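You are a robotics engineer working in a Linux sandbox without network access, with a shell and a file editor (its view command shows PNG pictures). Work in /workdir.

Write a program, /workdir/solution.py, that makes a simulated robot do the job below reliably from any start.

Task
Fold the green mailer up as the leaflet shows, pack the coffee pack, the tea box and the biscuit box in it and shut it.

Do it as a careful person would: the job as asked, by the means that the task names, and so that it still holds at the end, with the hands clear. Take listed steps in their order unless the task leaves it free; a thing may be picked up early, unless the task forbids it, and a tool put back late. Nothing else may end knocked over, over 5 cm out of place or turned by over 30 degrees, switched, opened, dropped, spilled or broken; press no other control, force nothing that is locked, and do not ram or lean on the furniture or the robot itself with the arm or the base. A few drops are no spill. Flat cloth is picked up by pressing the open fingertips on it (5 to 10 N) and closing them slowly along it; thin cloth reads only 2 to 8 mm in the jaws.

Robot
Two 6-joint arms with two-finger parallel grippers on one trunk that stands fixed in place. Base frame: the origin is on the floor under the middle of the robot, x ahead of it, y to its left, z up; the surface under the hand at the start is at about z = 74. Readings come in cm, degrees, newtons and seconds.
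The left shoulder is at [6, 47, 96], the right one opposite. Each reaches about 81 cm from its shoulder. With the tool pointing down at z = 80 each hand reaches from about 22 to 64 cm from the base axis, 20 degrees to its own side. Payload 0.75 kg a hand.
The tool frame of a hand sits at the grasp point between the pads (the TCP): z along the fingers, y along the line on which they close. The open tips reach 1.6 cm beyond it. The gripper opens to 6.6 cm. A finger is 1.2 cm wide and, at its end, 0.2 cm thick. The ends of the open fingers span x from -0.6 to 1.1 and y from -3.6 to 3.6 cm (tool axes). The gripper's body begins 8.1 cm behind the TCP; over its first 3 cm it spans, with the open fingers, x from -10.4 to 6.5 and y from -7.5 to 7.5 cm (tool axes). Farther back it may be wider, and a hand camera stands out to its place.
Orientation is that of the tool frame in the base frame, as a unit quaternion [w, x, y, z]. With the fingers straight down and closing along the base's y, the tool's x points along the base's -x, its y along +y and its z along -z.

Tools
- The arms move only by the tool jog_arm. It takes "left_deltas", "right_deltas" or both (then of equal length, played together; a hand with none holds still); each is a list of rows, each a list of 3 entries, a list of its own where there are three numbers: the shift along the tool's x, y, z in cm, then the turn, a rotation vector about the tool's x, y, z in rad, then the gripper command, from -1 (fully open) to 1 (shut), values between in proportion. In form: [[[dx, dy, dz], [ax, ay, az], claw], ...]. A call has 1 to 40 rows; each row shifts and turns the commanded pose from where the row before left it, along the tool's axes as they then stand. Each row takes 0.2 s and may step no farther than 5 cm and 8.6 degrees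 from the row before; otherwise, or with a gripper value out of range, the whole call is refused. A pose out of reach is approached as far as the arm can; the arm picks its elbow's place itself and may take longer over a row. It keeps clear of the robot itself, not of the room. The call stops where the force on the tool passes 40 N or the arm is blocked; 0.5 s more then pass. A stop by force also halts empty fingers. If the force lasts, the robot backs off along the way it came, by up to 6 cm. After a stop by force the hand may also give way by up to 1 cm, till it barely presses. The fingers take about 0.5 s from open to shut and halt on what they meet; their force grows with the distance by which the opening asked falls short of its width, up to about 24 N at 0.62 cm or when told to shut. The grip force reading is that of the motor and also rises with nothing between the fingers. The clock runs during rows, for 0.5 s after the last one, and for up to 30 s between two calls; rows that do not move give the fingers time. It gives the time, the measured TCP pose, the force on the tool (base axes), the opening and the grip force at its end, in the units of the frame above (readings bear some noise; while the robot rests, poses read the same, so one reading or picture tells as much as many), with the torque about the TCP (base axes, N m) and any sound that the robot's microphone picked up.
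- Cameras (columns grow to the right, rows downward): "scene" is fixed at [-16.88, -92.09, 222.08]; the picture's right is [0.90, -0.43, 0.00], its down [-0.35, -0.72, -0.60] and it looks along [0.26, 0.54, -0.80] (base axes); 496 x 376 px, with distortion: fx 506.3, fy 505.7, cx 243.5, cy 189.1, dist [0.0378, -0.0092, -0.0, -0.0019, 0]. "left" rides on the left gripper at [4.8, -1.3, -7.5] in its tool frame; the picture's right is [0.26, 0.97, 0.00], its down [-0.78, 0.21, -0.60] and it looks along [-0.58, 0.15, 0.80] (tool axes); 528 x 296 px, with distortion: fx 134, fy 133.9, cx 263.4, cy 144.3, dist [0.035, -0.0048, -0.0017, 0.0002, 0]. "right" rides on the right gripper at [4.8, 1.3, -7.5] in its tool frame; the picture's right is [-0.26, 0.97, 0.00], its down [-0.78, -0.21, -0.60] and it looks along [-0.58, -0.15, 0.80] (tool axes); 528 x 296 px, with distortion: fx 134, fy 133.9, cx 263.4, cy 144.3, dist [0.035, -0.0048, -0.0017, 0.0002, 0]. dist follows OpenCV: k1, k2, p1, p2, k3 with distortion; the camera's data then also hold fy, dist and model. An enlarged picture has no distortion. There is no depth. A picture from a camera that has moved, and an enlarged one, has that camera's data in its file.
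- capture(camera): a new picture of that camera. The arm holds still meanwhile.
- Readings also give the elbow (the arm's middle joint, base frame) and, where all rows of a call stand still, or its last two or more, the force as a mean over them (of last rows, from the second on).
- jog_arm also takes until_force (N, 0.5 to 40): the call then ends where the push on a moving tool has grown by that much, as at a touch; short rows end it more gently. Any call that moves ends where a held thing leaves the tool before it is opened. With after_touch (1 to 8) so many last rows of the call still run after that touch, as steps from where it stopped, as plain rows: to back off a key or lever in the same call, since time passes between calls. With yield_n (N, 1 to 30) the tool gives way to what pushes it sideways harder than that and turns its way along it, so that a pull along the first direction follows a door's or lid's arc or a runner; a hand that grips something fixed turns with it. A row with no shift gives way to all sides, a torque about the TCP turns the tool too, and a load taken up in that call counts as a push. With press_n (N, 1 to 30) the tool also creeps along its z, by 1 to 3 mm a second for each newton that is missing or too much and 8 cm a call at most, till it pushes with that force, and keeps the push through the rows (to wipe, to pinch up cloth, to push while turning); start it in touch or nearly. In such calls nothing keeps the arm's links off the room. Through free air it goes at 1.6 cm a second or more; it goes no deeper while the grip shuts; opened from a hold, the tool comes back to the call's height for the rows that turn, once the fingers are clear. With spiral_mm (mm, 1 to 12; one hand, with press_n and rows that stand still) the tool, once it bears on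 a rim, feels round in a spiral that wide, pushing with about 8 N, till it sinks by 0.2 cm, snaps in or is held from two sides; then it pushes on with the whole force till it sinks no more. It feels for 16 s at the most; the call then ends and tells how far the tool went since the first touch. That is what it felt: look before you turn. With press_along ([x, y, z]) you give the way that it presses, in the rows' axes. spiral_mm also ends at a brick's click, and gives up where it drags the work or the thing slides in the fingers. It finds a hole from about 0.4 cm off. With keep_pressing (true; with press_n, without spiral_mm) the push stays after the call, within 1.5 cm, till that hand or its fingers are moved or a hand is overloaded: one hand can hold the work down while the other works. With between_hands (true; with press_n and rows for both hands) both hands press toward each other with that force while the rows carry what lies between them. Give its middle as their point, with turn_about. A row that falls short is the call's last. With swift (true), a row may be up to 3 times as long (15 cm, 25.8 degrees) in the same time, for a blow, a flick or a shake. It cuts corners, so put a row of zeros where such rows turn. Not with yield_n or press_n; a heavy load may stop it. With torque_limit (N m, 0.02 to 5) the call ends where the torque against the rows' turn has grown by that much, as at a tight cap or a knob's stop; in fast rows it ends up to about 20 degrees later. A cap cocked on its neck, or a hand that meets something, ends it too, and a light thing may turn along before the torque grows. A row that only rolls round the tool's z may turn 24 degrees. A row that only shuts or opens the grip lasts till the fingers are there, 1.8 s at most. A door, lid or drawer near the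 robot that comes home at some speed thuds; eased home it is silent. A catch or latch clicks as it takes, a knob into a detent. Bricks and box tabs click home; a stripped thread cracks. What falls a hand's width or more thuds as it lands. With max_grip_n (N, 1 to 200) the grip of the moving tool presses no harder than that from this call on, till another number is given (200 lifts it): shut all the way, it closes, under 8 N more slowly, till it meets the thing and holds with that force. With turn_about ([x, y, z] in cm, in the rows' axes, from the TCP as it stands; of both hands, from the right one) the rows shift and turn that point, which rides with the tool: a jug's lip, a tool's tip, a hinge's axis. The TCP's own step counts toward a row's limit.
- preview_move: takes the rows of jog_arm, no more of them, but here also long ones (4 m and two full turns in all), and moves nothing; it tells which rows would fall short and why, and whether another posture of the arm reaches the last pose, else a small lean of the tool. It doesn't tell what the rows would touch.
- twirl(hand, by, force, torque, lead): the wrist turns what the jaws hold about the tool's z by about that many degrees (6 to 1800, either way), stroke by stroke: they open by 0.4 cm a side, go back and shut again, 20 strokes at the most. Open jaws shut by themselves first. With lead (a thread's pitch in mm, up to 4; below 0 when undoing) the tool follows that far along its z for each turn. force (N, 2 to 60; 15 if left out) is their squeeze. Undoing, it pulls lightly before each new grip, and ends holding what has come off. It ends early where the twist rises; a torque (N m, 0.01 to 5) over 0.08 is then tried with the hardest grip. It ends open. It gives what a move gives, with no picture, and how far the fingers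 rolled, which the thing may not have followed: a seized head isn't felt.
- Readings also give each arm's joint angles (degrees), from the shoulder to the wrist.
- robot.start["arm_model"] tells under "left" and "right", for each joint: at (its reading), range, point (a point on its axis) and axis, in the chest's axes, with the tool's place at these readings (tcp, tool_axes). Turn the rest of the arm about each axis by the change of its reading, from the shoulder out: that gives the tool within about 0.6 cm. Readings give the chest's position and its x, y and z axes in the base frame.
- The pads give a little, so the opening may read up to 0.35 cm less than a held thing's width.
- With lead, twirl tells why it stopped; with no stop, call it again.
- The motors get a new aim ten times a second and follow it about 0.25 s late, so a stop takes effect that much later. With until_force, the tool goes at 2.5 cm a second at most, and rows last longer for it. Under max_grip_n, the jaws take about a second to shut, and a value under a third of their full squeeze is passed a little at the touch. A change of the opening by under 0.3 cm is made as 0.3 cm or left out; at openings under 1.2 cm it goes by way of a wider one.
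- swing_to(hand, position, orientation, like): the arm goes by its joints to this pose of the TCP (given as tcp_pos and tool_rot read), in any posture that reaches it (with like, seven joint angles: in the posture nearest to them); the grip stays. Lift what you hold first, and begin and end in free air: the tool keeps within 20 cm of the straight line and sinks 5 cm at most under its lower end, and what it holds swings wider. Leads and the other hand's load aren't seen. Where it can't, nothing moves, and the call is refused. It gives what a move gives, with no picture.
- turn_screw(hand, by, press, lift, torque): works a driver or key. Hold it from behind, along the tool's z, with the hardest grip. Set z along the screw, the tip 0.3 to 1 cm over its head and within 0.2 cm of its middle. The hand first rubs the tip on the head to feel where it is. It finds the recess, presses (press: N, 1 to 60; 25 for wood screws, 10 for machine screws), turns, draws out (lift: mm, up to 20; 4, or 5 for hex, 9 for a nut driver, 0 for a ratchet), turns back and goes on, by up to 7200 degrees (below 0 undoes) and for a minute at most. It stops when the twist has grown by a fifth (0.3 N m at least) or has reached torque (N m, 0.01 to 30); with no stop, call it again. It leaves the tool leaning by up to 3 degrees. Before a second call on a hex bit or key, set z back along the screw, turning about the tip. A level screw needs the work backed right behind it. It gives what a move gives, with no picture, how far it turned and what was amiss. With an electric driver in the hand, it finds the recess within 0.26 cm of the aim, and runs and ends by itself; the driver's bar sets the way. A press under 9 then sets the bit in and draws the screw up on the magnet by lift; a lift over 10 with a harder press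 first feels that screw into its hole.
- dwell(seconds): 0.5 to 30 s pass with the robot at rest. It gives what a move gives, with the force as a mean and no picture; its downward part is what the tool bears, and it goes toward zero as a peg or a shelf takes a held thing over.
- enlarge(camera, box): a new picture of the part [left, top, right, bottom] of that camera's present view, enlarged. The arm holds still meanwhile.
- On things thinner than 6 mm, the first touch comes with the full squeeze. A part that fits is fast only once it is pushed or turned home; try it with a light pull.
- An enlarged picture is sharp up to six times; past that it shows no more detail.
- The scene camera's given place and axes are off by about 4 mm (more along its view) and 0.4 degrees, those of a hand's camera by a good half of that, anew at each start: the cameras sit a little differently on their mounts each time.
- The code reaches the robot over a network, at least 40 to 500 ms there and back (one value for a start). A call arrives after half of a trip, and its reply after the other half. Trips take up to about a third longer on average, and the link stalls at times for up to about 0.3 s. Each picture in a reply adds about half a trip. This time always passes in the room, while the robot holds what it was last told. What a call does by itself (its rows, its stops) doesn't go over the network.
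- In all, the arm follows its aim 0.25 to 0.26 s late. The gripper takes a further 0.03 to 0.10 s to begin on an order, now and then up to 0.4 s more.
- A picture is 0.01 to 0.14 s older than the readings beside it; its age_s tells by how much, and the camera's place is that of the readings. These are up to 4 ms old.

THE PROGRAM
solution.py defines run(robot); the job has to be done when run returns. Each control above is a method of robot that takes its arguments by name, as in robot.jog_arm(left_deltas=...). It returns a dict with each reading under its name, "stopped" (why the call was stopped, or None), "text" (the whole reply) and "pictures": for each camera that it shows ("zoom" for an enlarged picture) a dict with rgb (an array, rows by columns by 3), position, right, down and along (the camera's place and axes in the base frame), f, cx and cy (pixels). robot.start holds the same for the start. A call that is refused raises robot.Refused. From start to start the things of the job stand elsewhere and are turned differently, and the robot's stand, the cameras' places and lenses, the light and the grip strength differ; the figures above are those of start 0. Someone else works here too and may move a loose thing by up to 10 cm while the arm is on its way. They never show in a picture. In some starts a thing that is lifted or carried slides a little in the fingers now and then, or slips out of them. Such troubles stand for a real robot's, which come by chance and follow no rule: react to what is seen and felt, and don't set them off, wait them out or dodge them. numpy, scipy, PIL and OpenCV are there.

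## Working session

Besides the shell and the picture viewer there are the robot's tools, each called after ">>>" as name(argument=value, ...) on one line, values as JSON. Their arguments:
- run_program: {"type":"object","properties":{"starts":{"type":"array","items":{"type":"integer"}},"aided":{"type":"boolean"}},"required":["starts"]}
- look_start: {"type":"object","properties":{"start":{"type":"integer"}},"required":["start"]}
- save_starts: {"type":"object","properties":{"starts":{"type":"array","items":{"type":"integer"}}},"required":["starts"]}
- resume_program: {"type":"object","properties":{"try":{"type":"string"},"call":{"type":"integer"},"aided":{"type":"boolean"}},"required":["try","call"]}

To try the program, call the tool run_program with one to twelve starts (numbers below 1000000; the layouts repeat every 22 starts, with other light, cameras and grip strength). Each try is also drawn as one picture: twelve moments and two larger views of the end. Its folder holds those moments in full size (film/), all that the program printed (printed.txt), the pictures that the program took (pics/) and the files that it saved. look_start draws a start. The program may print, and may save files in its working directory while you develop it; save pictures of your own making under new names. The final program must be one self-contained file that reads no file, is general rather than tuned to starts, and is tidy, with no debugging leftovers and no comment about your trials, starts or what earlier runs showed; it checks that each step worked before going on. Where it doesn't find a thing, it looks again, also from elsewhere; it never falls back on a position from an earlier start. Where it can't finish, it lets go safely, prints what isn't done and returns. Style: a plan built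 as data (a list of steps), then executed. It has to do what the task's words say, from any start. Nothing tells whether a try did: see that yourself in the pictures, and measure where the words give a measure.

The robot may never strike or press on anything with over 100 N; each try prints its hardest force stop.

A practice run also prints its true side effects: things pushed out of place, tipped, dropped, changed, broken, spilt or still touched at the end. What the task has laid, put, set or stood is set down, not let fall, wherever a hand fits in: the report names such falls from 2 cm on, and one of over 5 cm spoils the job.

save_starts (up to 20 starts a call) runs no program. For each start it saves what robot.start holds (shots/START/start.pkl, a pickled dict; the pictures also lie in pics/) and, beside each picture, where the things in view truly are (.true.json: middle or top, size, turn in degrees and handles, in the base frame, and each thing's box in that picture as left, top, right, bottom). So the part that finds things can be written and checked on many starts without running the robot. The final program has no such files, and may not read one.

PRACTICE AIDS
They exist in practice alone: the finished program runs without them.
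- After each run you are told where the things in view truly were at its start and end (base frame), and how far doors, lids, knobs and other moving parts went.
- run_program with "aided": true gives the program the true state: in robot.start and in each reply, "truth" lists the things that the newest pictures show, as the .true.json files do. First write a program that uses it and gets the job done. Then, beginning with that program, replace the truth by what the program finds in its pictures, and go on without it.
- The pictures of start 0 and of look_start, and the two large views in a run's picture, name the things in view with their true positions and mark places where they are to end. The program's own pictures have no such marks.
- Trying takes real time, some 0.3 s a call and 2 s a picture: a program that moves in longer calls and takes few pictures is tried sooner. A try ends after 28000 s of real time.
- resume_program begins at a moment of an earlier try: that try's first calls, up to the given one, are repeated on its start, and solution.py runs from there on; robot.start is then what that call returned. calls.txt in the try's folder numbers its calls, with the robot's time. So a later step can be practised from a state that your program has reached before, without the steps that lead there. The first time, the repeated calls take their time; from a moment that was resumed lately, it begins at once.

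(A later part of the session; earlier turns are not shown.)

```bash
cd /workdir; ls; wc -l src/*.py lib.py; cat mk.sh show.sh env.py; cat src/a_core.py
```

```text
__pycache__
e.py
e_bw.py
env.py
fr3.py
last.sh
lib.py
mk.sh
mont.py
o1.txt
o2.txt
old
pics
plan.py
runs
shots
show.sh
solution.py
src
start0
t1.py
t2.py
v
viz.py
  332 src/a_core.py
   76 src/b_box.py
  206 src/c_see.py
   18 src/d_skill.py
   66 src/dev.py
  374 lib.py
 1072 total
#!/bin/bash
cd /workdir; cat src/a_core.py src/b_box.py src/c_see.py src/d_skill.py src/dev.py "$@" > solution.py; python3 -m py_compile solution.py
#!/bin/bash
# usage: show.sh cols scale lastN
cd $(/workdir/last.sh); pwd; cut -c1-200 log.txt; tail -5 printed.txt | cut -c1-300; cd pics; python3 /workdir/mont.py ${1:-3} ${2:-1} $(ls *.png | grep -v ^000 | tail -n ${3:-9})
import sys
exec(''.join(open('/workdir/src/'+f).read() for f in ('a_core.py','b_box.py','c_see.py','d_skill.py','dev.py')).replace("_log=open('log.txt','w')","_log=sys.stdout"))
from PIL import Image
"""Folds a roll-end mailer from its flat blank, packs three goods in it and shuts it.

Lengths are in cm and angles in degrees. The box frame has its origin on the table under the
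middle of the mailer's floor: u runs toward the lid, v to the left, w up.
"""
import re
from collections import namedtuple

import cv2
import numpy as np
from scipy.ndimage import map_coordinates
from scipy.optimize import least_squares
from scipy.spatial import ConvexHull
from scipy.spatial.transform import Rotation

TABLE = 74.0
HANDS = ('left', 'right')
SIDE = {'left': 1, 'right': -1}
OTHER = {'left': 'right', 'right': 'left'}
OPEN, SHUT = -1.0, 1.0
X, Y, Z = np.eye(3)


class Trouble(Exception):
    """A step did not go as planned."""


# ---------------------------------------------------------------- geometry

def vec(*a):
    return np.array(a, float)


def unit(v):
    return np.asarray(v, float) / np.linalg.norm(v)


def cos(deg):
    return np.cos(np.radians(deg))


def sin(deg):
    return np.sin(np.radians(deg))


def turn(axis, deg):
    """Matrix of a turn about an axis."""
    return cv2.Rodrigues(unit(axis) * np.radians(deg))[0]


def turn_by(degs):
    """Matrix of a rotation vector given in degrees."""
    return cv2.Rodrigues(np.radians(np.asarray(degs, float)))[0]


def rotvec(R):
    return Rotation.from_matrix(R).as_rotvec()


def lean(toward, deg, spin=0.0):
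    """Fingers down, the wrist leaning by deg toward an azimuth, then rolled by spin.

    With no spin the jaws close level and the hand's camera is on the lower side."""
    d = vec(cos(toward), sin(toward), 0)
    z = -d * sin(deg) - Z * cos(deg)
    x = d * cos(deg) - Z * sin(deg)
    return np.column_stack([x, np.cross(z, x), z]) @ turn(Z, spin)


# push is the force, in newtons and base axes, that the fingertips are to exert on what they touch.
Pose = namedtuple('Pose', 'p R grip push', defaults=[np.zeros(3)])


def jaw_gap(grip):
    return 3.3 * (1 - grip)


def fingertip(grip=SHUT, finger=0):
    return vec(0.2, finger * (jaw_gap(grip) / 2 + 0.1), 1.6)


def grip_for(gap):
    return float(np.clip(1 - gap / 3.3, OPEN, SHUT))


# ---------------------------------------------------------------- arms

class Arm:
    """Kinematics of one arm, with the errors that part its true pose from its readings."""

    UPPER, FORE, HAND, CRANK = 30.59, 30.0, 20.0, 11.31
    LOW = vec(-170, -100, 5, -170, -100, -172)
    HIGH = vec(170, 68, 172, 170, 122, 172)
    TOOL = np.array([[0, 0, 1.0], [0, 1, 0], [-1, 0, 0]])
    GIVE = vec(0.38, 0.2, 0.2, 0.45, 0.3, 0.8)  # degrees for one N m
    # Spread of the errors: joint zeros, stand's tilt, stand's place, camera's turn, camera's place.
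    SPREAD = vec(1, 1.2, 1.2, 3, 2.5, 2.5, .3, .3, .3, .3, .15, .25, .25, .25, .22, .15, .25)

    def __init__(self, name):
        self.name = name
        self.mirror = np.diag([1.0, -SIDE[name], 1.0])
        self.shoulder = vec(6, 47 * SIDE[name], 96)
        self.errors = np.zeros(17)
        self.lag = Lag()

    def links(self, q):
        """Elbow, wrist, tool place and tool axes for joint angles."""
        rise, dip = 90 - q[1] - self.CRANK, q[1] + q[2] - 90
        out = vec(cos(q[0]), sin(q[0]), 0)
        elbow = self.UPPER * (out * cos(rise) + Z * sin(rise))
        wrist = elbow + self.FORE * (out * cos(dip) - Z * sin(dip))
        R = turn(Z, q[0]) @ turn(Y, dip) @ turn(X, q[3]) @ turn(Y, q[4]) @ turn(X, q[5]) @ self.TOOL
        m, s = self.mirror, self.shoulder
        return s + m @ elbow, s + m @ wrist, s + m @ (wrist + self.HAND * R[:, 2]), m @ R @ m

    def read_pose(self, q):
        return self.links(q)[2:]

    def true_pose(self, q, errors=None):
        e = self.errors if errors is None else errors
        p, R = self.read_pose(q + e[:6])
        tilt = turn_by([e[6], e[7], 0])
        return self.shoulder + tilt @ (p - self.shoulder) + e[8:11], tilt @ R

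    def joints_for(self, p, R, near=None, bend=0):
        """The readings at which the tool truly has this pose; None if there are none."""
        e, m = self.errors, self.mirror
        tilt = turn_by([e[6], e[7], 0]).T
        R = m @ tilt @ R @ m
        d = m @ tilt @ (p - e[8:11] - self.shoulder) - self.HAND * R[:, 2]
        reach, far = np.hypot(d[0], d[1]), np.linalg.norm(d)
        if far > self.UPPER + self.FORE - 0.1:
            return None
        swing = np.degrees(np.arctan2(d[1], d[0]))
        rise = np.degrees(np.arctan2(d[2], reach)
                          + np.arccos((self.UPPER ** 2 + far ** 2 - self.FORE ** 2) / (2 * self.UPPER * far)))
        dip = np.degrees(np.arctan2(self.UPPER * sin(rise) - d[2], reach - self.UPPER * cos(rise)))
        M = (turn(Z, swing) @ turn(Y, dip)).T @ R @ self.TOOL.T
        a, b, c = np.degrees([np.arctan2(M[1, 0], -M[2, 0]), np.arccos(np.clip(M[0, 0], -1, 1)),
                              np.arctan2(M[0, 1], M[0, 2])])
        wrists = [vec(a, b, c), vec(a % 360 - 180, -b, c % 360 - 180)]
        if bend:
            wrist = wrists[bend < 0]
        elif near is None:
            wrist = min(wrists, key=lambda w: abs(w[0]))
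        else:
            wrists = [w + 360 * np.round((near[3:] - w) / 360) for w in wrists]
            wrist = min(wrists, key=lambda w: np.abs(w - near[3:]).sum())
        shoulder = 90 - rise - self.CRANK
        q = np.r_[swing, shoulder, dip + 90 - shoulder, wrist] - e[:6]
        return q if (q > self.LOW).all() and (q < self.HIGH).all() else None

    def strain(self, q, push):
        """How far the joints' aim must lie beyond q for the fingertips to exert a force."""
        if not push.any():
            return np.zeros(6)
        work = [push @ (p + R @ fingertip()) for p, R in map(self.read_pose, [q, *(q + 0.01 * np.eye(6))])]
        return self.GIVE * (np.array(work[1:]) - work[0]) / np.radians(0.01) / 100

    def load(self, q):
        """Rough share of its full weight that each joint bears."""
        dip = q[1] + q[2] - 90
        hand = self.mirror @ self.links(q)[3][:, 2]
        out, across = vec(cos(q[0]), sin(q[0]), 0), vec(-sin(q[0]), cos(q[0]), 0)
        elbow = 0.75 * cos(dip) + 0.25 * hand @ out
        return vec(0, 0.55 * sin(q[1] + self.CRANK) + 0.5 * elbow, elbow,
                   hand @ across * cos(dip), hand @ out * cos(q[3]), 0)


class Lag:
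    """How far each joint comes to rest off its aim, by its load and the way it last went."""

    GUESS = np.array([[0, 0, -.15, 0], [.1, .5, -.5, -.5], [0, 0, -.45, 0],
                      [0, 0, -.2, 0], [0, 0, -.2, 0], [0, 0, -.3, 0]])
    TRUST = vec(0.3, 0.15, 0.5, 0.5)

    def __init__(self):
        self.weight = np.tile(np.diag(self.TRUST), (6, 1, 1))
        self.moment = self.GUESS * self.TRUST
        self.gain = self.GUESS.copy()

    @staticmethod
    def terms(load, way):
        return np.column_stack([np.ones(6), load, way, way * load])

    def expect(self, load, way):
        return (self.terms(load, way) * self.gain).sum(1)

    def learn(self, load, way, found):
        t = self.terms(load, way)
        self.weight += t[:, :, None] * t[:, None, :]
        self.moment += t * found[:, None]
        self.gain = np.linalg.solve(self.weight, self.moment[:, :, None])[:, :, 0]


class Rig:
    """Moves the hands along true paths, making up for the arms' errors and friction."""

    ROWS = 40

    def __init__(self, robot):
        self.robot = robot
        self.arms = {h: Arm(h) for h in HANDS}
        self.now = robot.start
        self.aim, self.goal, self.push, self.way, self.turned_at = {}, {}, {}, {}, {}
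        self.grip = {h: OPEN for h in HANDS}
        for h in HANDS:
            self.adopt(h)

    def call(self, name, **args):
        reply = getattr(self.robot, name)(**args)
        if 'left_joint angles' in reply:
            self.now = reply
        return reply

    def joints(self, hand):
        return np.delete(np.array(self.now[hand + '_joint angles'], float), 2)

    def pose(self, hand):
        """Where the tool truly is."""
        return Pose(*self.arms[hand].true_pose(self.joints(hand)), self.grip[hand])

    def target(self, hand):
        """Where the tool was last sent."""
        return Pose(*self.arms[hand].true_pose(self.goal[hand]), self.grip[hand])

    def force(self, hand):
        return np.array(self.now[hand + '_ft_force'], float)

    def gap(self, hand):
        return self.now[hand + '_grip_width']

    def adopt(self, hand):
        """Takes the pose that is read, less its sag, as the pose that is commanded."""
        arm, q = self.arms[hand], self.joints(hand)
        self.aim[hand], self.goal[hand] = arm.read_pose(q - 0.8 * arm.lag.expect(arm.load(q), np.zeros(6))), q
        self.push[hand], self.way[hand], self.turned_at[hand] = np.zeros(3), np.zeros(6), q

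    def swing(self, hand, pose):
        """Sends a hand to a pose in free air by an absolute command."""
        arm = self.arms[hand]
        q = arm.joints_for(pose.p, pose.R)
        if q is None:
            raise Trouble(f'the {hand} hand cannot reach {np.round(pose.p)}')
        p, R = arm.read_pose(q)
        reply = self.call('swing_to', hand=hand, position=p.tolist(), like=np.insert(q, 2, 0).tolist(),
                          orientation=np.roll(Rotation.from_matrix(R).as_quat(), 1).tolist())
        self.adopt(hand)
        if reply['stopped']:
            raise Trouble(f"the {hand} arm was stopped: {reply['stopped']}")
        self.aim[hand], self.goal[hand] = (p, R), q

    def move(self, paths, step=3.0, turn_step=6.0, rest=0, by_joints=False, bend=0, **options):
        """Takes each hand through its poses, in straight lines or evenly by its joints."""
        paths = {h: [w] if isinstance(w, Pose) else list(w) for h, w in paths.items()}
        tracks = {h: [(self.goal[h], self.grip[h], self.push[h])] for h in paths}
        for i in range(max(map(len, paths.values()))):
            ends = {h: w[min(i, len(w) - 1)] for h, w in paths.items()}
            legs = {h: self.leg(h, tracks[h][-1][0], ends[h], by_joints, bend) for h in paths}
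            count = 1
            for h, leg in legs.items():
                count = max(count, np.linalg.norm(ends[h].push - tracks[h][-1][2]) / 4)
                poses = [self.arms[h].read_pose(q) for q in leg(12)]
                for (p, R), (p1, R1) in zip(poses, poses[1:]):
                    count = max(count, 12 * np.linalg.norm(p1 - p) / step,
                                12 * np.degrees(np.linalg.norm(rotvec(R.T @ R1))) / turn_step)
            count = int(np.ceil(count - 1e-3))
            for h, leg in legs.items():
                pushes = np.linspace(tracks[h][-1][2], ends[h].push, count + 1)
                tracks[h] += [(q, ends[h].grip, push) for q, push in zip(leg(count), pushes)][1:]
        self.play({h: t[1:] + t[-1:] * rest for h, t in tracks.items()}, options)

    def leg(self, hand, q0, end, by_joints, bend):
        """A function that gives the joint angles at so many even steps of a leg."""
        arm = self.arms[hand]

        def solve(p, R, near):
            q = arm.joints_for(p, R, near, bend)
            if q is None:
                raise Trouble(f'the {hand} hand cannot reach {np.round(p)}')
            return q

        def straight(count):
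            p0, R0 = arm.true_pose(q0)
            spin, qs = np.degrees(rotvec(R0.T @ end.R)), [q0]
            for t in np.linspace(0, 1, count + 1)[1:]:
                qs.append(solve(p0 + (end.p - p0) * t, R0 @ turn_by(spin * t), qs[-1]))
            return qs

        if by_joints:
            return lambda count: list(np.linspace(q0, solve(end.p, end.R, None), count + 1))
        return straight

    def row(self, hand, goal, grip, push):
        """The row that takes a hand's joints on to their goal."""
        arm = self.arms[hand]
        q = goal + arm.strain(goal, push)
        went = q - self.turned_at[hand]
        moved = np.abs(went) > 0.1
        self.way[hand] = np.where(moved, np.sign(went), self.way[hand])
        self.turned_at[hand] = q - np.clip(went, -0.1, 0.1)
        p0, R0 = self.aim[hand]
        p, R = arm.read_pose(q - arm.lag.expect(arm.load(q), self.way[hand]))
        shift, spin = R0.T @ (p - p0), rotvec(R0.T @ R)
        shift *= min(1, 4.95 / (np.linalg.norm(shift) + 1e-9))
        spin *= min(1, np.radians(8.5) / (np.linalg.norm(spin) + 1e-9))
        self.aim[hand] = p0 + R0 @ shift, R0 @ turn_by(np.degrees(spin))
        self.goal[hand], self.grip[hand], self.push[hand] = goal, grip, push
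        return [shift.tolist(), spin.tolist(), float(grip)]

    def play(self, tracks, options):
        """Sends the tracks as rows; card that slips off a fingertip does not end them."""
        first, slips = 0, 0
        while first < len(next(iter(tracks.values()))):
            rows = {h + '_deltas': [self.row(h, *r) for r in t[first:first + self.ROWS]]
                    for h, t in tracks.items()}
            stopped = self.call('jog_arm', **rows, **options)['stopped']
            if not stopped:
                first += self.ROWS
                continue
            for h in tracks:
                self.adopt(h)
            row, slips = re.search(r'row (\d+)', stopped), slips + 1
            if 'left the tool' not in stopped or not row or slips > 8:
                raise Trouble(f'an arm was stopped: {stopped}')
            first += int(row[1]) - 1

    def learn(self, hand):
        """Notes how far a hand at rest in free air is off its aim."""
        arm, goal = self.arms[hand], self.goal[hand]
        load, way = arm.load(goal), self.way[hand]
        arm.lag.learn(load, way, self.joints(hand) - goal + arm.lag.expect(load, way))
```

```bash
cd /workdir; cat src/b_box.py src/c_see.py src/d_skill.py src/dev.py
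```

```text
# ---------------------------------------------------------------- the mailer

CARD = 0.3
Panel = namedtuple('Panel', 'parent pivot axis outline')


def blank_panels():
    """The panels of the flat blank, each with the crease on which it hangs."""
    def both(half):
        return np.array(half + [(u, -v) for u, v in half[::-1]])

    notch = [(-12.45 + 1.07 * cos(a), 1.07 * sin(a)) for a in (15, 45, 70, 90)]
    corner = [(27.75 + 2.3 * sin(a), 6.45 + 2.3 * cos(a)) for a in (0, 22, 45, 68, 90)]
    ear = np.array([(6.45, 10.02), (6.47, 15.33), (6.87, 15.7), (10.65, 15.7), (11.95, 13.2), (12.13, 10.02)])
    wing = np.array([(12.65, 9.25), (12.82, 10.08), (13.25, 10.92), (14.02, 11.92), (14.8, 12.58),
                     (16.12, 13.58), (17.7, 14.55), (21.87, 14.55), (23.72, 9.25)])
    outer = np.array([(-6.28, 10.3), (-6.28, 16.65), (6.28, 16.65), (6.28, 10.3)])
    top = np.array([(-5.85, 16.65), (-5.83, 17.32), (5.83, 17.32), (5.85, 16.65)])
    inner = np.array([(-5.83, 17.32), (-5.58, 23.42), (5.58, 23.42), (5.83, 17.32)])
    panels = {
        'floor': Panel(None, None, None, both([(-6.15, 10.3), (6.15, 10.3)])),
        'front wall': Panel('floor', (-6.15, 0), Y, both(notch + [(-12.45, 10.02), (-6.15, 10.02)])),
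        'back wall': Panel('floor', (6.15, 0), -Y, both([(6.15, 10.02), (12.45, 10.02)])),
        'lid': Panel('back wall', (12.45, 0), -Y, both([(12.45, 9.25), (24.42, 9.25)])),
        'flap': Panel('lid', (24.42, 0), -Y, both([(24.42, 8.75)] + corner)),
    }
    for side, s in SIDE.items():
        panels[side + ' front ear'] = Panel('front wall', (0, s * 10.0), s * X, ear * (-1, s))
        panels[side + ' back ear'] = Panel('back wall', (0, s * 10.0), s * X, ear * (1, s))
        panels[side + ' wing'] = Panel('lid', (0, s * 9.18), s * X, wing * (1, s))
        panels[side + ' outer wall'] = Panel('floor', (0, s * 10.32), s * X, outer * (1, s))
        panels[side + ' wall top'] = Panel(side + ' outer wall', (0, s * 16.62), s * X, top * (1, s))
        panels[side + ' inner wall'] = Panel(side + ' wall top', (0, s * 17.32), s * X, inner * (1, s))
    return panels


PANELS = blank_panels()


class Mailer:
    """Where the mailer lies and how far each of its creases is folded."""

    def __init__(self, x, y, yaw, folds=None):
        self.place = vec(x, y, yaw)
        self.origin, self.R = vec(x, y, TABLE), turn(Z, yaw)
        self.folds = {**dict.fromkeys(PANELS, 0.0), **(folds or {})}

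    def but(self, folds):
        return Mailer(*self.place, {**self.folds, **folds})

    def point(self, *uvw):
        return self.origin + self.R @ vec(*uvw)

    def local(self, p):
        return (p - self.origin) @ self.R

    def frames(self):
        """For each panel, the turn and shift from the flat blank to the base frame."""
        frames = {}
        for name, panel in PANELS.items():
            if panel.parent is None:
                frames[name] = self.R, self.origin
                continue
            R, pivot = turn(panel.axis, self.folds[name]), vec(*panel.pivot, CARD / 2)
            R0, t0 = frames[panel.parent]
            frames[name] = R0 @ R, t0 + R0 @ (pivot - R @ pivot)
        return frames

    def pose(self, uvw, R, grip=SHUT, finger=0, push=(0, 0, 0)):
        """The tool pose that puts a fingertip at a point, point and axes in the box frame.

        finger is 1 or -1 for the finger on that side of the tool's y, 0 for the middle."""
        R = self.R @ R
        return Pose(self.point(*uvw) - R @ fingertip(grip, finger), R, grip, self.R @ vec(*push))


# ---------------------------------------------------------------- pictures

class View:
    """A picture with the place and axes (right, down, along) of its camera."""

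    def __init__(self, picture, arm=None, q=None):
        self.rgb = np.asarray(picture['rgb'], np.float32)
        self.focus = vec(picture['f'], picture.get('fy', picture['f']))
        self.centre = vec(picture['cx'], picture['cy'])
        self.dist = np.zeros(5) if picture.get('dist') is None else np.array(picture['dist'], float)
        self.given = (np.array(picture['position'], float),
                      np.column_stack([picture[k] for k in ('right', 'down', 'along')]).astype(float))
        self.arm, self.q = arm, q
        self.camera = self.given
        if arm:
            p, R = arm.read_pose(q)
            self.mount = R.T @ (self.given[0] - p), R.T @ self.given[1]
            self.camera = self.on_hand(arm.errors)

    def on_hand(self, errors):
        """The camera's true place and axes, for given errors of the arm that bears it."""
        p, R = self.arm.true_pose(self.q, errors)
        return p + R @ (self.mount[0] + errors[14:17]), R @ turn_by(errors[11:14]) @ self.mount[1]

    def nudged(self, by):
        return self.camera[0] + by[:3], turn_by(by[3:]) @ self.camera[1]

    def project(self, points, camera=None):
        origin, axes = camera or self.camera
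        d = (points - origin) @ axes
        depth = np.maximum(d[..., 2], 1e-3)
        x, y = d[..., 0] / depth, d[..., 1] / depth
        k1, k2, p1, p2, k3 = self.dist
        r2 = np.minimum(x * x + y * y, 6.0)
        s = 1 + r2 * (k1 + r2 * (k2 + r2 * k3))
        bent = np.stack([x * s + 2 * p1 * x * y + p2 * (r2 + 2 * x * x),
                         y * s + p1 * (r2 + 2 * y * y) + 2 * p2 * x * y], -1)
        return bent * self.focus + self.centre

    def colours(self, pixels):
        """Colours at pixel positions; black outside the picture."""
        at = [pixels[..., 1], pixels[..., 0]]
        return np.stack([map_coordinates(self.rgb[..., c], at, order=1) for c in range(3)], -1)


def is_green(rgb):
    return rgb[..., 1] - np.maximum(rgb[..., 0], rgb[..., 2]) > 0.11 * (rgb[..., 1] + 12)


def panel_edges(spacing=0.5):
    """Points along the panels' outlines: panel number, place and outward direction in the blank."""
    samples = []
    for i, panel in enumerate(PANELS.values()):
        middle = panel.outline.mean(0)
        for a, b in zip(panel.outline, np.roll(panel.outline, -1, 0)):
            out = unit([b[1] - a[1], a[0] - b[0]])
            out *= np.sign(out @ (a - middle))
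            count = max(1, int(np.linalg.norm(b - a) / spacing))
            samples += [(i, *(a + (b - a) * t), *out) for t in (np.arange(count) + 0.5) / count]
    samples = np.array(samples)
    flat = np.zeros((len(samples), 1))
    return samples[:, 0].astype(int), np.hstack([samples[:, 1:3], flat]), np.hstack([samples[:, 3:], flat])


EDGE_PANEL, EDGE_AT, EDGE_OUT = panel_edges()
HULLS = [ConvexHull(panel.outline).equations for panel in PANELS.values()]
Match = namedtuple('Match', 'panel at pixel normal')


def placed(frames, panel, at):
    """Points of the flat blank, carried along by their panels."""
    turns, shifts = map(np.array, zip(*frames.values()))
    return np.einsum('nij,nj->ni', turns[panel], at) + shifts[panel]


def first_hit(frames, origin, rays):
    """Along each ray, the number of the first panel that it meets (-1: none) and how far it is."""
    which, far = np.full(len(rays), -1), np.full(len(rays), np.inf)
    for i, ((R, t), hull) in enumerate(zip(frames.values(), HULLS)):
        o, d = (origin - t) @ R, rays @ R
        s = (CARD / 2 - o[2]) / np.where(np.abs(d[:, 2]) < 1e-9, 1e-9, d[:, 2])
        meets = ((o[:2] + s[:, None] * d[:, :2]) @ hull[:, :2].T + hull[:, 2]).max(1) < 0.1
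        meets &= (s > 0) & (s < far)
        which[meets], far[meets] = i, s[meets]
    return which, far


def silhouette(view, mailer, camera):
    """The edge points that stand out against the room: panel, place, pixel and outward normal."""
    frames, origin = mailer.frames(), camera[0]
    middle = EDGE_AT + Z * CARD / 2
    points = placed(frames, EDGE_PANEL, middle)
    out, along, up = (placed(frames, EDGE_PANEL, middle + d) - points for d in (EDGE_OUT, np.cross(EDGE_OUT, Z), Z))
    rays = points - origin
    far = np.linalg.norm(rays, axis=1, keepdims=True)
    beside = np.cross(along, rays)
    beside *= np.sign((beside * out).sum(1, keepdims=True)) / np.linalg.norm(beside, axis=1, keepdims=True)
    free = rays @ camera[1][:, 2] > 0.4 * far[:, 0]
    for gap in (0.25, 0.25 + 2.5 * far / view.focus[0]):
        free &= first_hit(frames, origin, rays + beside * gap)[0] < 0
    face = np.sign((beside * up).sum(1, keepdims=True)) * CARD / 2
    points, at = (points + face * up)[free], (middle + face * Z)[free]
    pixel = view.project(points, camera)
    run = view.project(points + 0.05 * along[free], camera) - pixel
    normal = run[:, ::-1] * (1, -1) / (np.linalg.norm(run, axis=1, keepdims=True) + 1e-9)
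    normal *= np.sign(((view.project(points + 0.05 * beside[free], camera) - pixel) * normal).sum(1, keepdims=True))
    return Match(EDGE_PANEL[free], at, pixel, normal)


def match_edges(view, mailer, reach, camera=None):
    """Finds where the green ends within so many pixels of the mailer's silhouette."""
    guess = silhouette(view, mailer, camera or view.camera)
    steps = np.arange(-reach - 3, reach + 3.01, 0.5)
    colours = view.colours(guess.pixel[:, None] + steps[None, :, None] * guess.normal[:, None])
    found, offsets = [], []
    for i, (g, c) in enumerate(zip(is_green(colours), colours)):
        ends = [k for k in np.flatnonzero(g[:-1] & ~g[1:]) if 6 <= k < len(g) - 7
                and g[k - 5:k].all() and not g[k + 2:k + 7].any() and c[k + 6].sum() > 1.25 * c[k - 5].sum()]
        if ends:
            k = min(ends, key=lambda k: abs(steps[k]))
            rise = c[k + 6] - c[k - 5]
            share = np.clip((c[k - 5:k + 7] - c[k - 5]) @ rise / (rise @ rise), 0, 1)
            found.append(i)
            offsets.append(steps[k + 6] - 0.5 * (share.sum() - 0.5))
    panel, at, pixel, normal = (a[np.array(found, int)] for a in guess)
    return Match(panel, at, pixel + normal * np.reshape(offsets, (-1, 1)), normal)


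def misfit(view, frames, match, camera=None):
    return ((view.project(placed(frames, match.panel, match.at), camera) - match.pixel) * match.normal).sum(1)


def tamed(errors, scale):
    """Errors with the weight of the large ones cut down."""
    return np.sign(errors) * scale * np.sqrt(np.log1p((errors / scale) ** 2))


def find_blank(views):
    """Searches the table for the flat blank; gives it with the share of it that shows green."""
    cell = 0.5
    xs, ys = np.arange(-20, 100, cell), np.arange(-65, 65, cell)
    grid = np.stack(np.meshgrid(xs, ys, [TABLE + CARD], indexing='ij'), -1)[:, :, 0]
    evidence = np.zeros(grid.shape[:2], np.float32)
    for view in views:
        rgb = view.colours(view.project(grid))
        evidence += np.where(is_green(rgb), 1.0, np.where(rgb.sum(-1) > 330, -1.0, 0.0))
    evidence, best = np.clip(evidence, -1, 1), (-np.inf, None)
    for yaw in range(-180, 180, 3):
        shape = np.zeros((129, 129), np.float32)
        for panel in PANELS.values():
            cells = panel.outline @ turn(Z, yaw)[:2, :2].T / cell + 64
            cv2.fillPoly(shape, [np.round(cells[:, ::-1]).astype(np.int32)], 1.0)
        area = shape.sum()
        shape -= 0.6 * (cv2.dilate(shape, np.ones((9, 9))) - shape)
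        score = cv2.matchTemplate(evidence, shape, cv2.TM_CCORR) / area
        i, j = np.unravel_index(score.argmax(), score.shape)
        if score[i, j] > best[0]:
            best = score[i, j], Mailer(xs[i + 64], ys[j + 64], yaw)
    return best[1], best[0]


def calibrate(arms, views, mailer):
    """Fits both arms' errors and the blank's place to pictures of the flat blank."""
    def unpack(x):
        return Mailer(*x[:3]), {h: x[3 + 17 * i:20 + 17 * i] for i, h in enumerate(HANDS)}

    def residuals(x):
        m, errors = unpack(x)
        frames = m.frames()
        edges = [misfit(v, frames, match, v.on_hand(errors[v.arm.name])) for v, match in zip(views, matches)]
        return np.concatenate([tamed(0.5 * np.concatenate(edges), scale), (x[:3] - mailer.place) / 3] + [errors[h] / Arm.SPREAD for h in HANDS])

    x = np.concatenate([mailer.place] + [arms[h].errors for h in HANDS])
    for reach, scale in ((18, 3.0), (12, 1.5), (6, 0.7), (3, 0.4), (2, 0.3)):
        m, errors = unpack(x)
        matches = [match_edges(v, m, reach, v.on_hand(errors[v.arm.name])) for v in views]
        x = least_squares(residuals, x, method='lm', max_nfev=8 * len(x), xtol=1e-4, ftol=1e-4).x
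    m, errors = unpack(x)
    for h in HANDS:
        arms[h].errors = errors[h]
    for v in views:
        v.camera = v.on_hand(v.arm.errors)
    return m, [misfit(v, m.frames(), match) for v, match in zip(views, matches)]


def fit_mailer(views, mailer, loose=None, spread=(1.0, 1.0, 3.0), reaches=(12, 7, 4, 2)):
    """Fits the mailer's place, and the folds named in loose (name: spread), to pictures."""
    loose = loose or {}
    start = np.r_[mailer.place, [mailer.folds[n] for n in loose]]
    spread = np.r_[spread, list(loose.values())]

    def unpack(x):
        return Mailer(*x[:3], {**mailer.folds, **dict(zip(loose, x[3:]))})

    def residuals(x):
        frames = unpack(x).frames()
        edges = np.concatenate([misfit(v, frames, match) for v, match in zip(views, matches)])
        return np.r_[tamed(0.5 * edges, reach / 6), (x - start) / spread]

    x = start
    for reach in reaches:
        matches = [match_edges(v, unpack(x), reach) for v in views]
        x = least_squares(residuals, x, method='lm', xtol=1e-4, ftol=1e-4).x
    return unpack(x)


# ---------------------------------------------------------------- skills

DOWN = lean(180, 0)
SURVEY = [(44, 19, 100, 29, 30, -18), (31, 10, 120, 60, 35, 15), (46, 33, 73, 37, 45, -74),
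          (23, 26, 95, 55, 51, -115), (55, 40, 48, 3, 80, -78), (45, 9, 114, 0, 50, 20),
          (58, 32, 73, 4, 67, 10), (44, 24, 91, 10, 36, 86), (62, 20, 104, -35, 32, 115)]


def mirrored(hand, R):
    """Tool axes given for the left hand, for either hand."""
    m = np.diag([1.0, SIDE[hand], 1.0])
    return m @ R @ m


def parked(hand, grip=SHUT):
    return Pose(vec(25, 42 * SIDE[hand], 108), DOWN, grip)


import pickle, os, builtins, traceback, time
np.set_printoptions(precision=2,suppress=True,linewidth=200)
_log=open('log.txt','w')
def print(*a):
    _log.write(' '.join(str(v) for v in a)+'\n'); _log.flush()
ABBR={'green mailer '+k:k for k in PANELS}
for _s in HANDS: ABBR[f'green mailer {_s} lid wing']=_s+' wing'
ABBR['green mailer tuck flap']='flap'
def short(n): return ''.join(w[0] for w in n.split()).upper() if ' ' in n else n.upper()
class Dev(Rig):
    def __init__(s,robot):
        s.n=0; s.truth={}; s.seen=[]; s.npic=0; Rig.__init__(s,robot); s.note(robot.start)
    def note(s,r):
        if r.get('truth'):
            s.seen=[t['name'] for t in r['truth']]
            for t in r['truth']: s.truth[t['name']]=t
    def call(s,name,**a):
        r=Rig.call(s,name,**a); s.n+=1; s.note(r)
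        if 0: REC.append({h:(s.joints(h),s.goal[h],s.way[h],s.arms[h].lag.expect(s.arms[h].load(s.goal[h]),s.way[h]),r[h+'_ft_force'],r[h+'_torque']) for h in HANDS})
        extra=[l for l in r['text'].split('\n') if not l.startswith(('time:','left_','right_','chest','stop')) and 'joints allow' not in l]
        if r.get('stopped'): print('  STOP',s.n,r['stopped'][:90])
        if extra and name in('jog_arm','swing_to','dwell'): print('  TEXT',s.n,extra)
        return r
    def mark(s,name,**more):
        d={k:v for k,v in s.__dict__.items() if k not in('robot','now','arms')}
        d['arms']={h:(a.errors,a.lag.__dict__) for h,a in s.arms.items()}; d['more']=more
        pickle.dump(d,open(f'state_{name}.pkl','wb')); print(f'MARK {name} call {s.n}')
    def load(s,path):
        d=pickle.load(open(path,'rb'))
        for h,(e,l) in d.pop('arms').items(): s.arms[h].errors=e; s.arms[h].lag.__dict__.update(l)
        s.__dict__.update(d); return d['more']
    def cap(s,c='scene'):
        r=s.call('capture',camera=c); p=r['pictures'][c]
        v=View(p) if c=='scene' else View(p,s.arms[c],s.joints(c))
        if c=='scene': s.scene={k:w for k,w in p.items() if k!='rgb'}
        return v
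    def zoom(s,P,rad):
        v=View({**s.scene,'rgb':np.zeros((2,2,3))}); q=v.project(np.asarray(P,float)); w=rad*v.focus[0]/np.linalg.norm(P-v.camera[0])
        b=[max(0,q[0]-w*1.32),max(0,q[1]-w),min(496,q[0]+w*1.32),min(376,q[1]+w)]
        return View(s.call('enlarge',camera='scene',box=[int(v) for v in b])['pictures']['zoom'])
    def see(s,m,cams=HANDS,tag=''):
        V=[]
        for c in cams: V.append(s.cap(c)); s.angles(tag+c[0])
        m=fit_mailer(V,m.but(s.folds())); print('    place',m.place)
        pickle.dump(([(v.rgb.astype(np.uint8),{k:w for k,w in v.__dict__.items() if k not in('rgb','arm')}) for v in V],m.place,m.folds),open(f'see_{s.n}.pkl','wb'))
        return m
    def folds(s): return {ABBR[n]:t['now'] for n,t in s.truth.items() if 'now' in t and n in ABBR}
    def angles(s,tag=''):
        o=''
        for n in s.seen:
            t=s.truth[n]
            if 'now' in t and abs(t['now']-s.__dict__.setdefault('said',{}).get(n,0))>0.9: o+=f" {short(ABBR.get(n,n))}={t['now']:.0f}"; s.said[n]=t['now']
            elif n=='green mailer': o=f" M={t['centre'][:2]} {t['yaw']+90:.0f}"+(f" TILT={t['tilt']}" if t['tilt'] else '')+o
        print('   ',tag,o)
    def true_box(s):
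        t=s.truth['green mailer']; return Mailer(*(vec(*t['centre'][:2],t['yaw']+90)+s.__dict__.get('off',vec(.25,-.45,-.3))),s.folds())
    def st(s,m,h,finger=0,tag=''):
        a,b=s.pose(h),s.target(h); o=fingertip(a.grip,finger)
        print(f"{tag} #{s.n} {h[0]} tip={m.local(a.p+a.R@o)} goal={m.local(b.p+b.R@o)} F={(s.force(h)@m.R).round(0)} w={s.gap(h)}")
REC=[]
def run(robot):
    try: main(Dev(robot))
    except Exception: print(traceback.format_exc()[-900:])
    pickle.dump(REC,open('rec.pkl','wb'))
```

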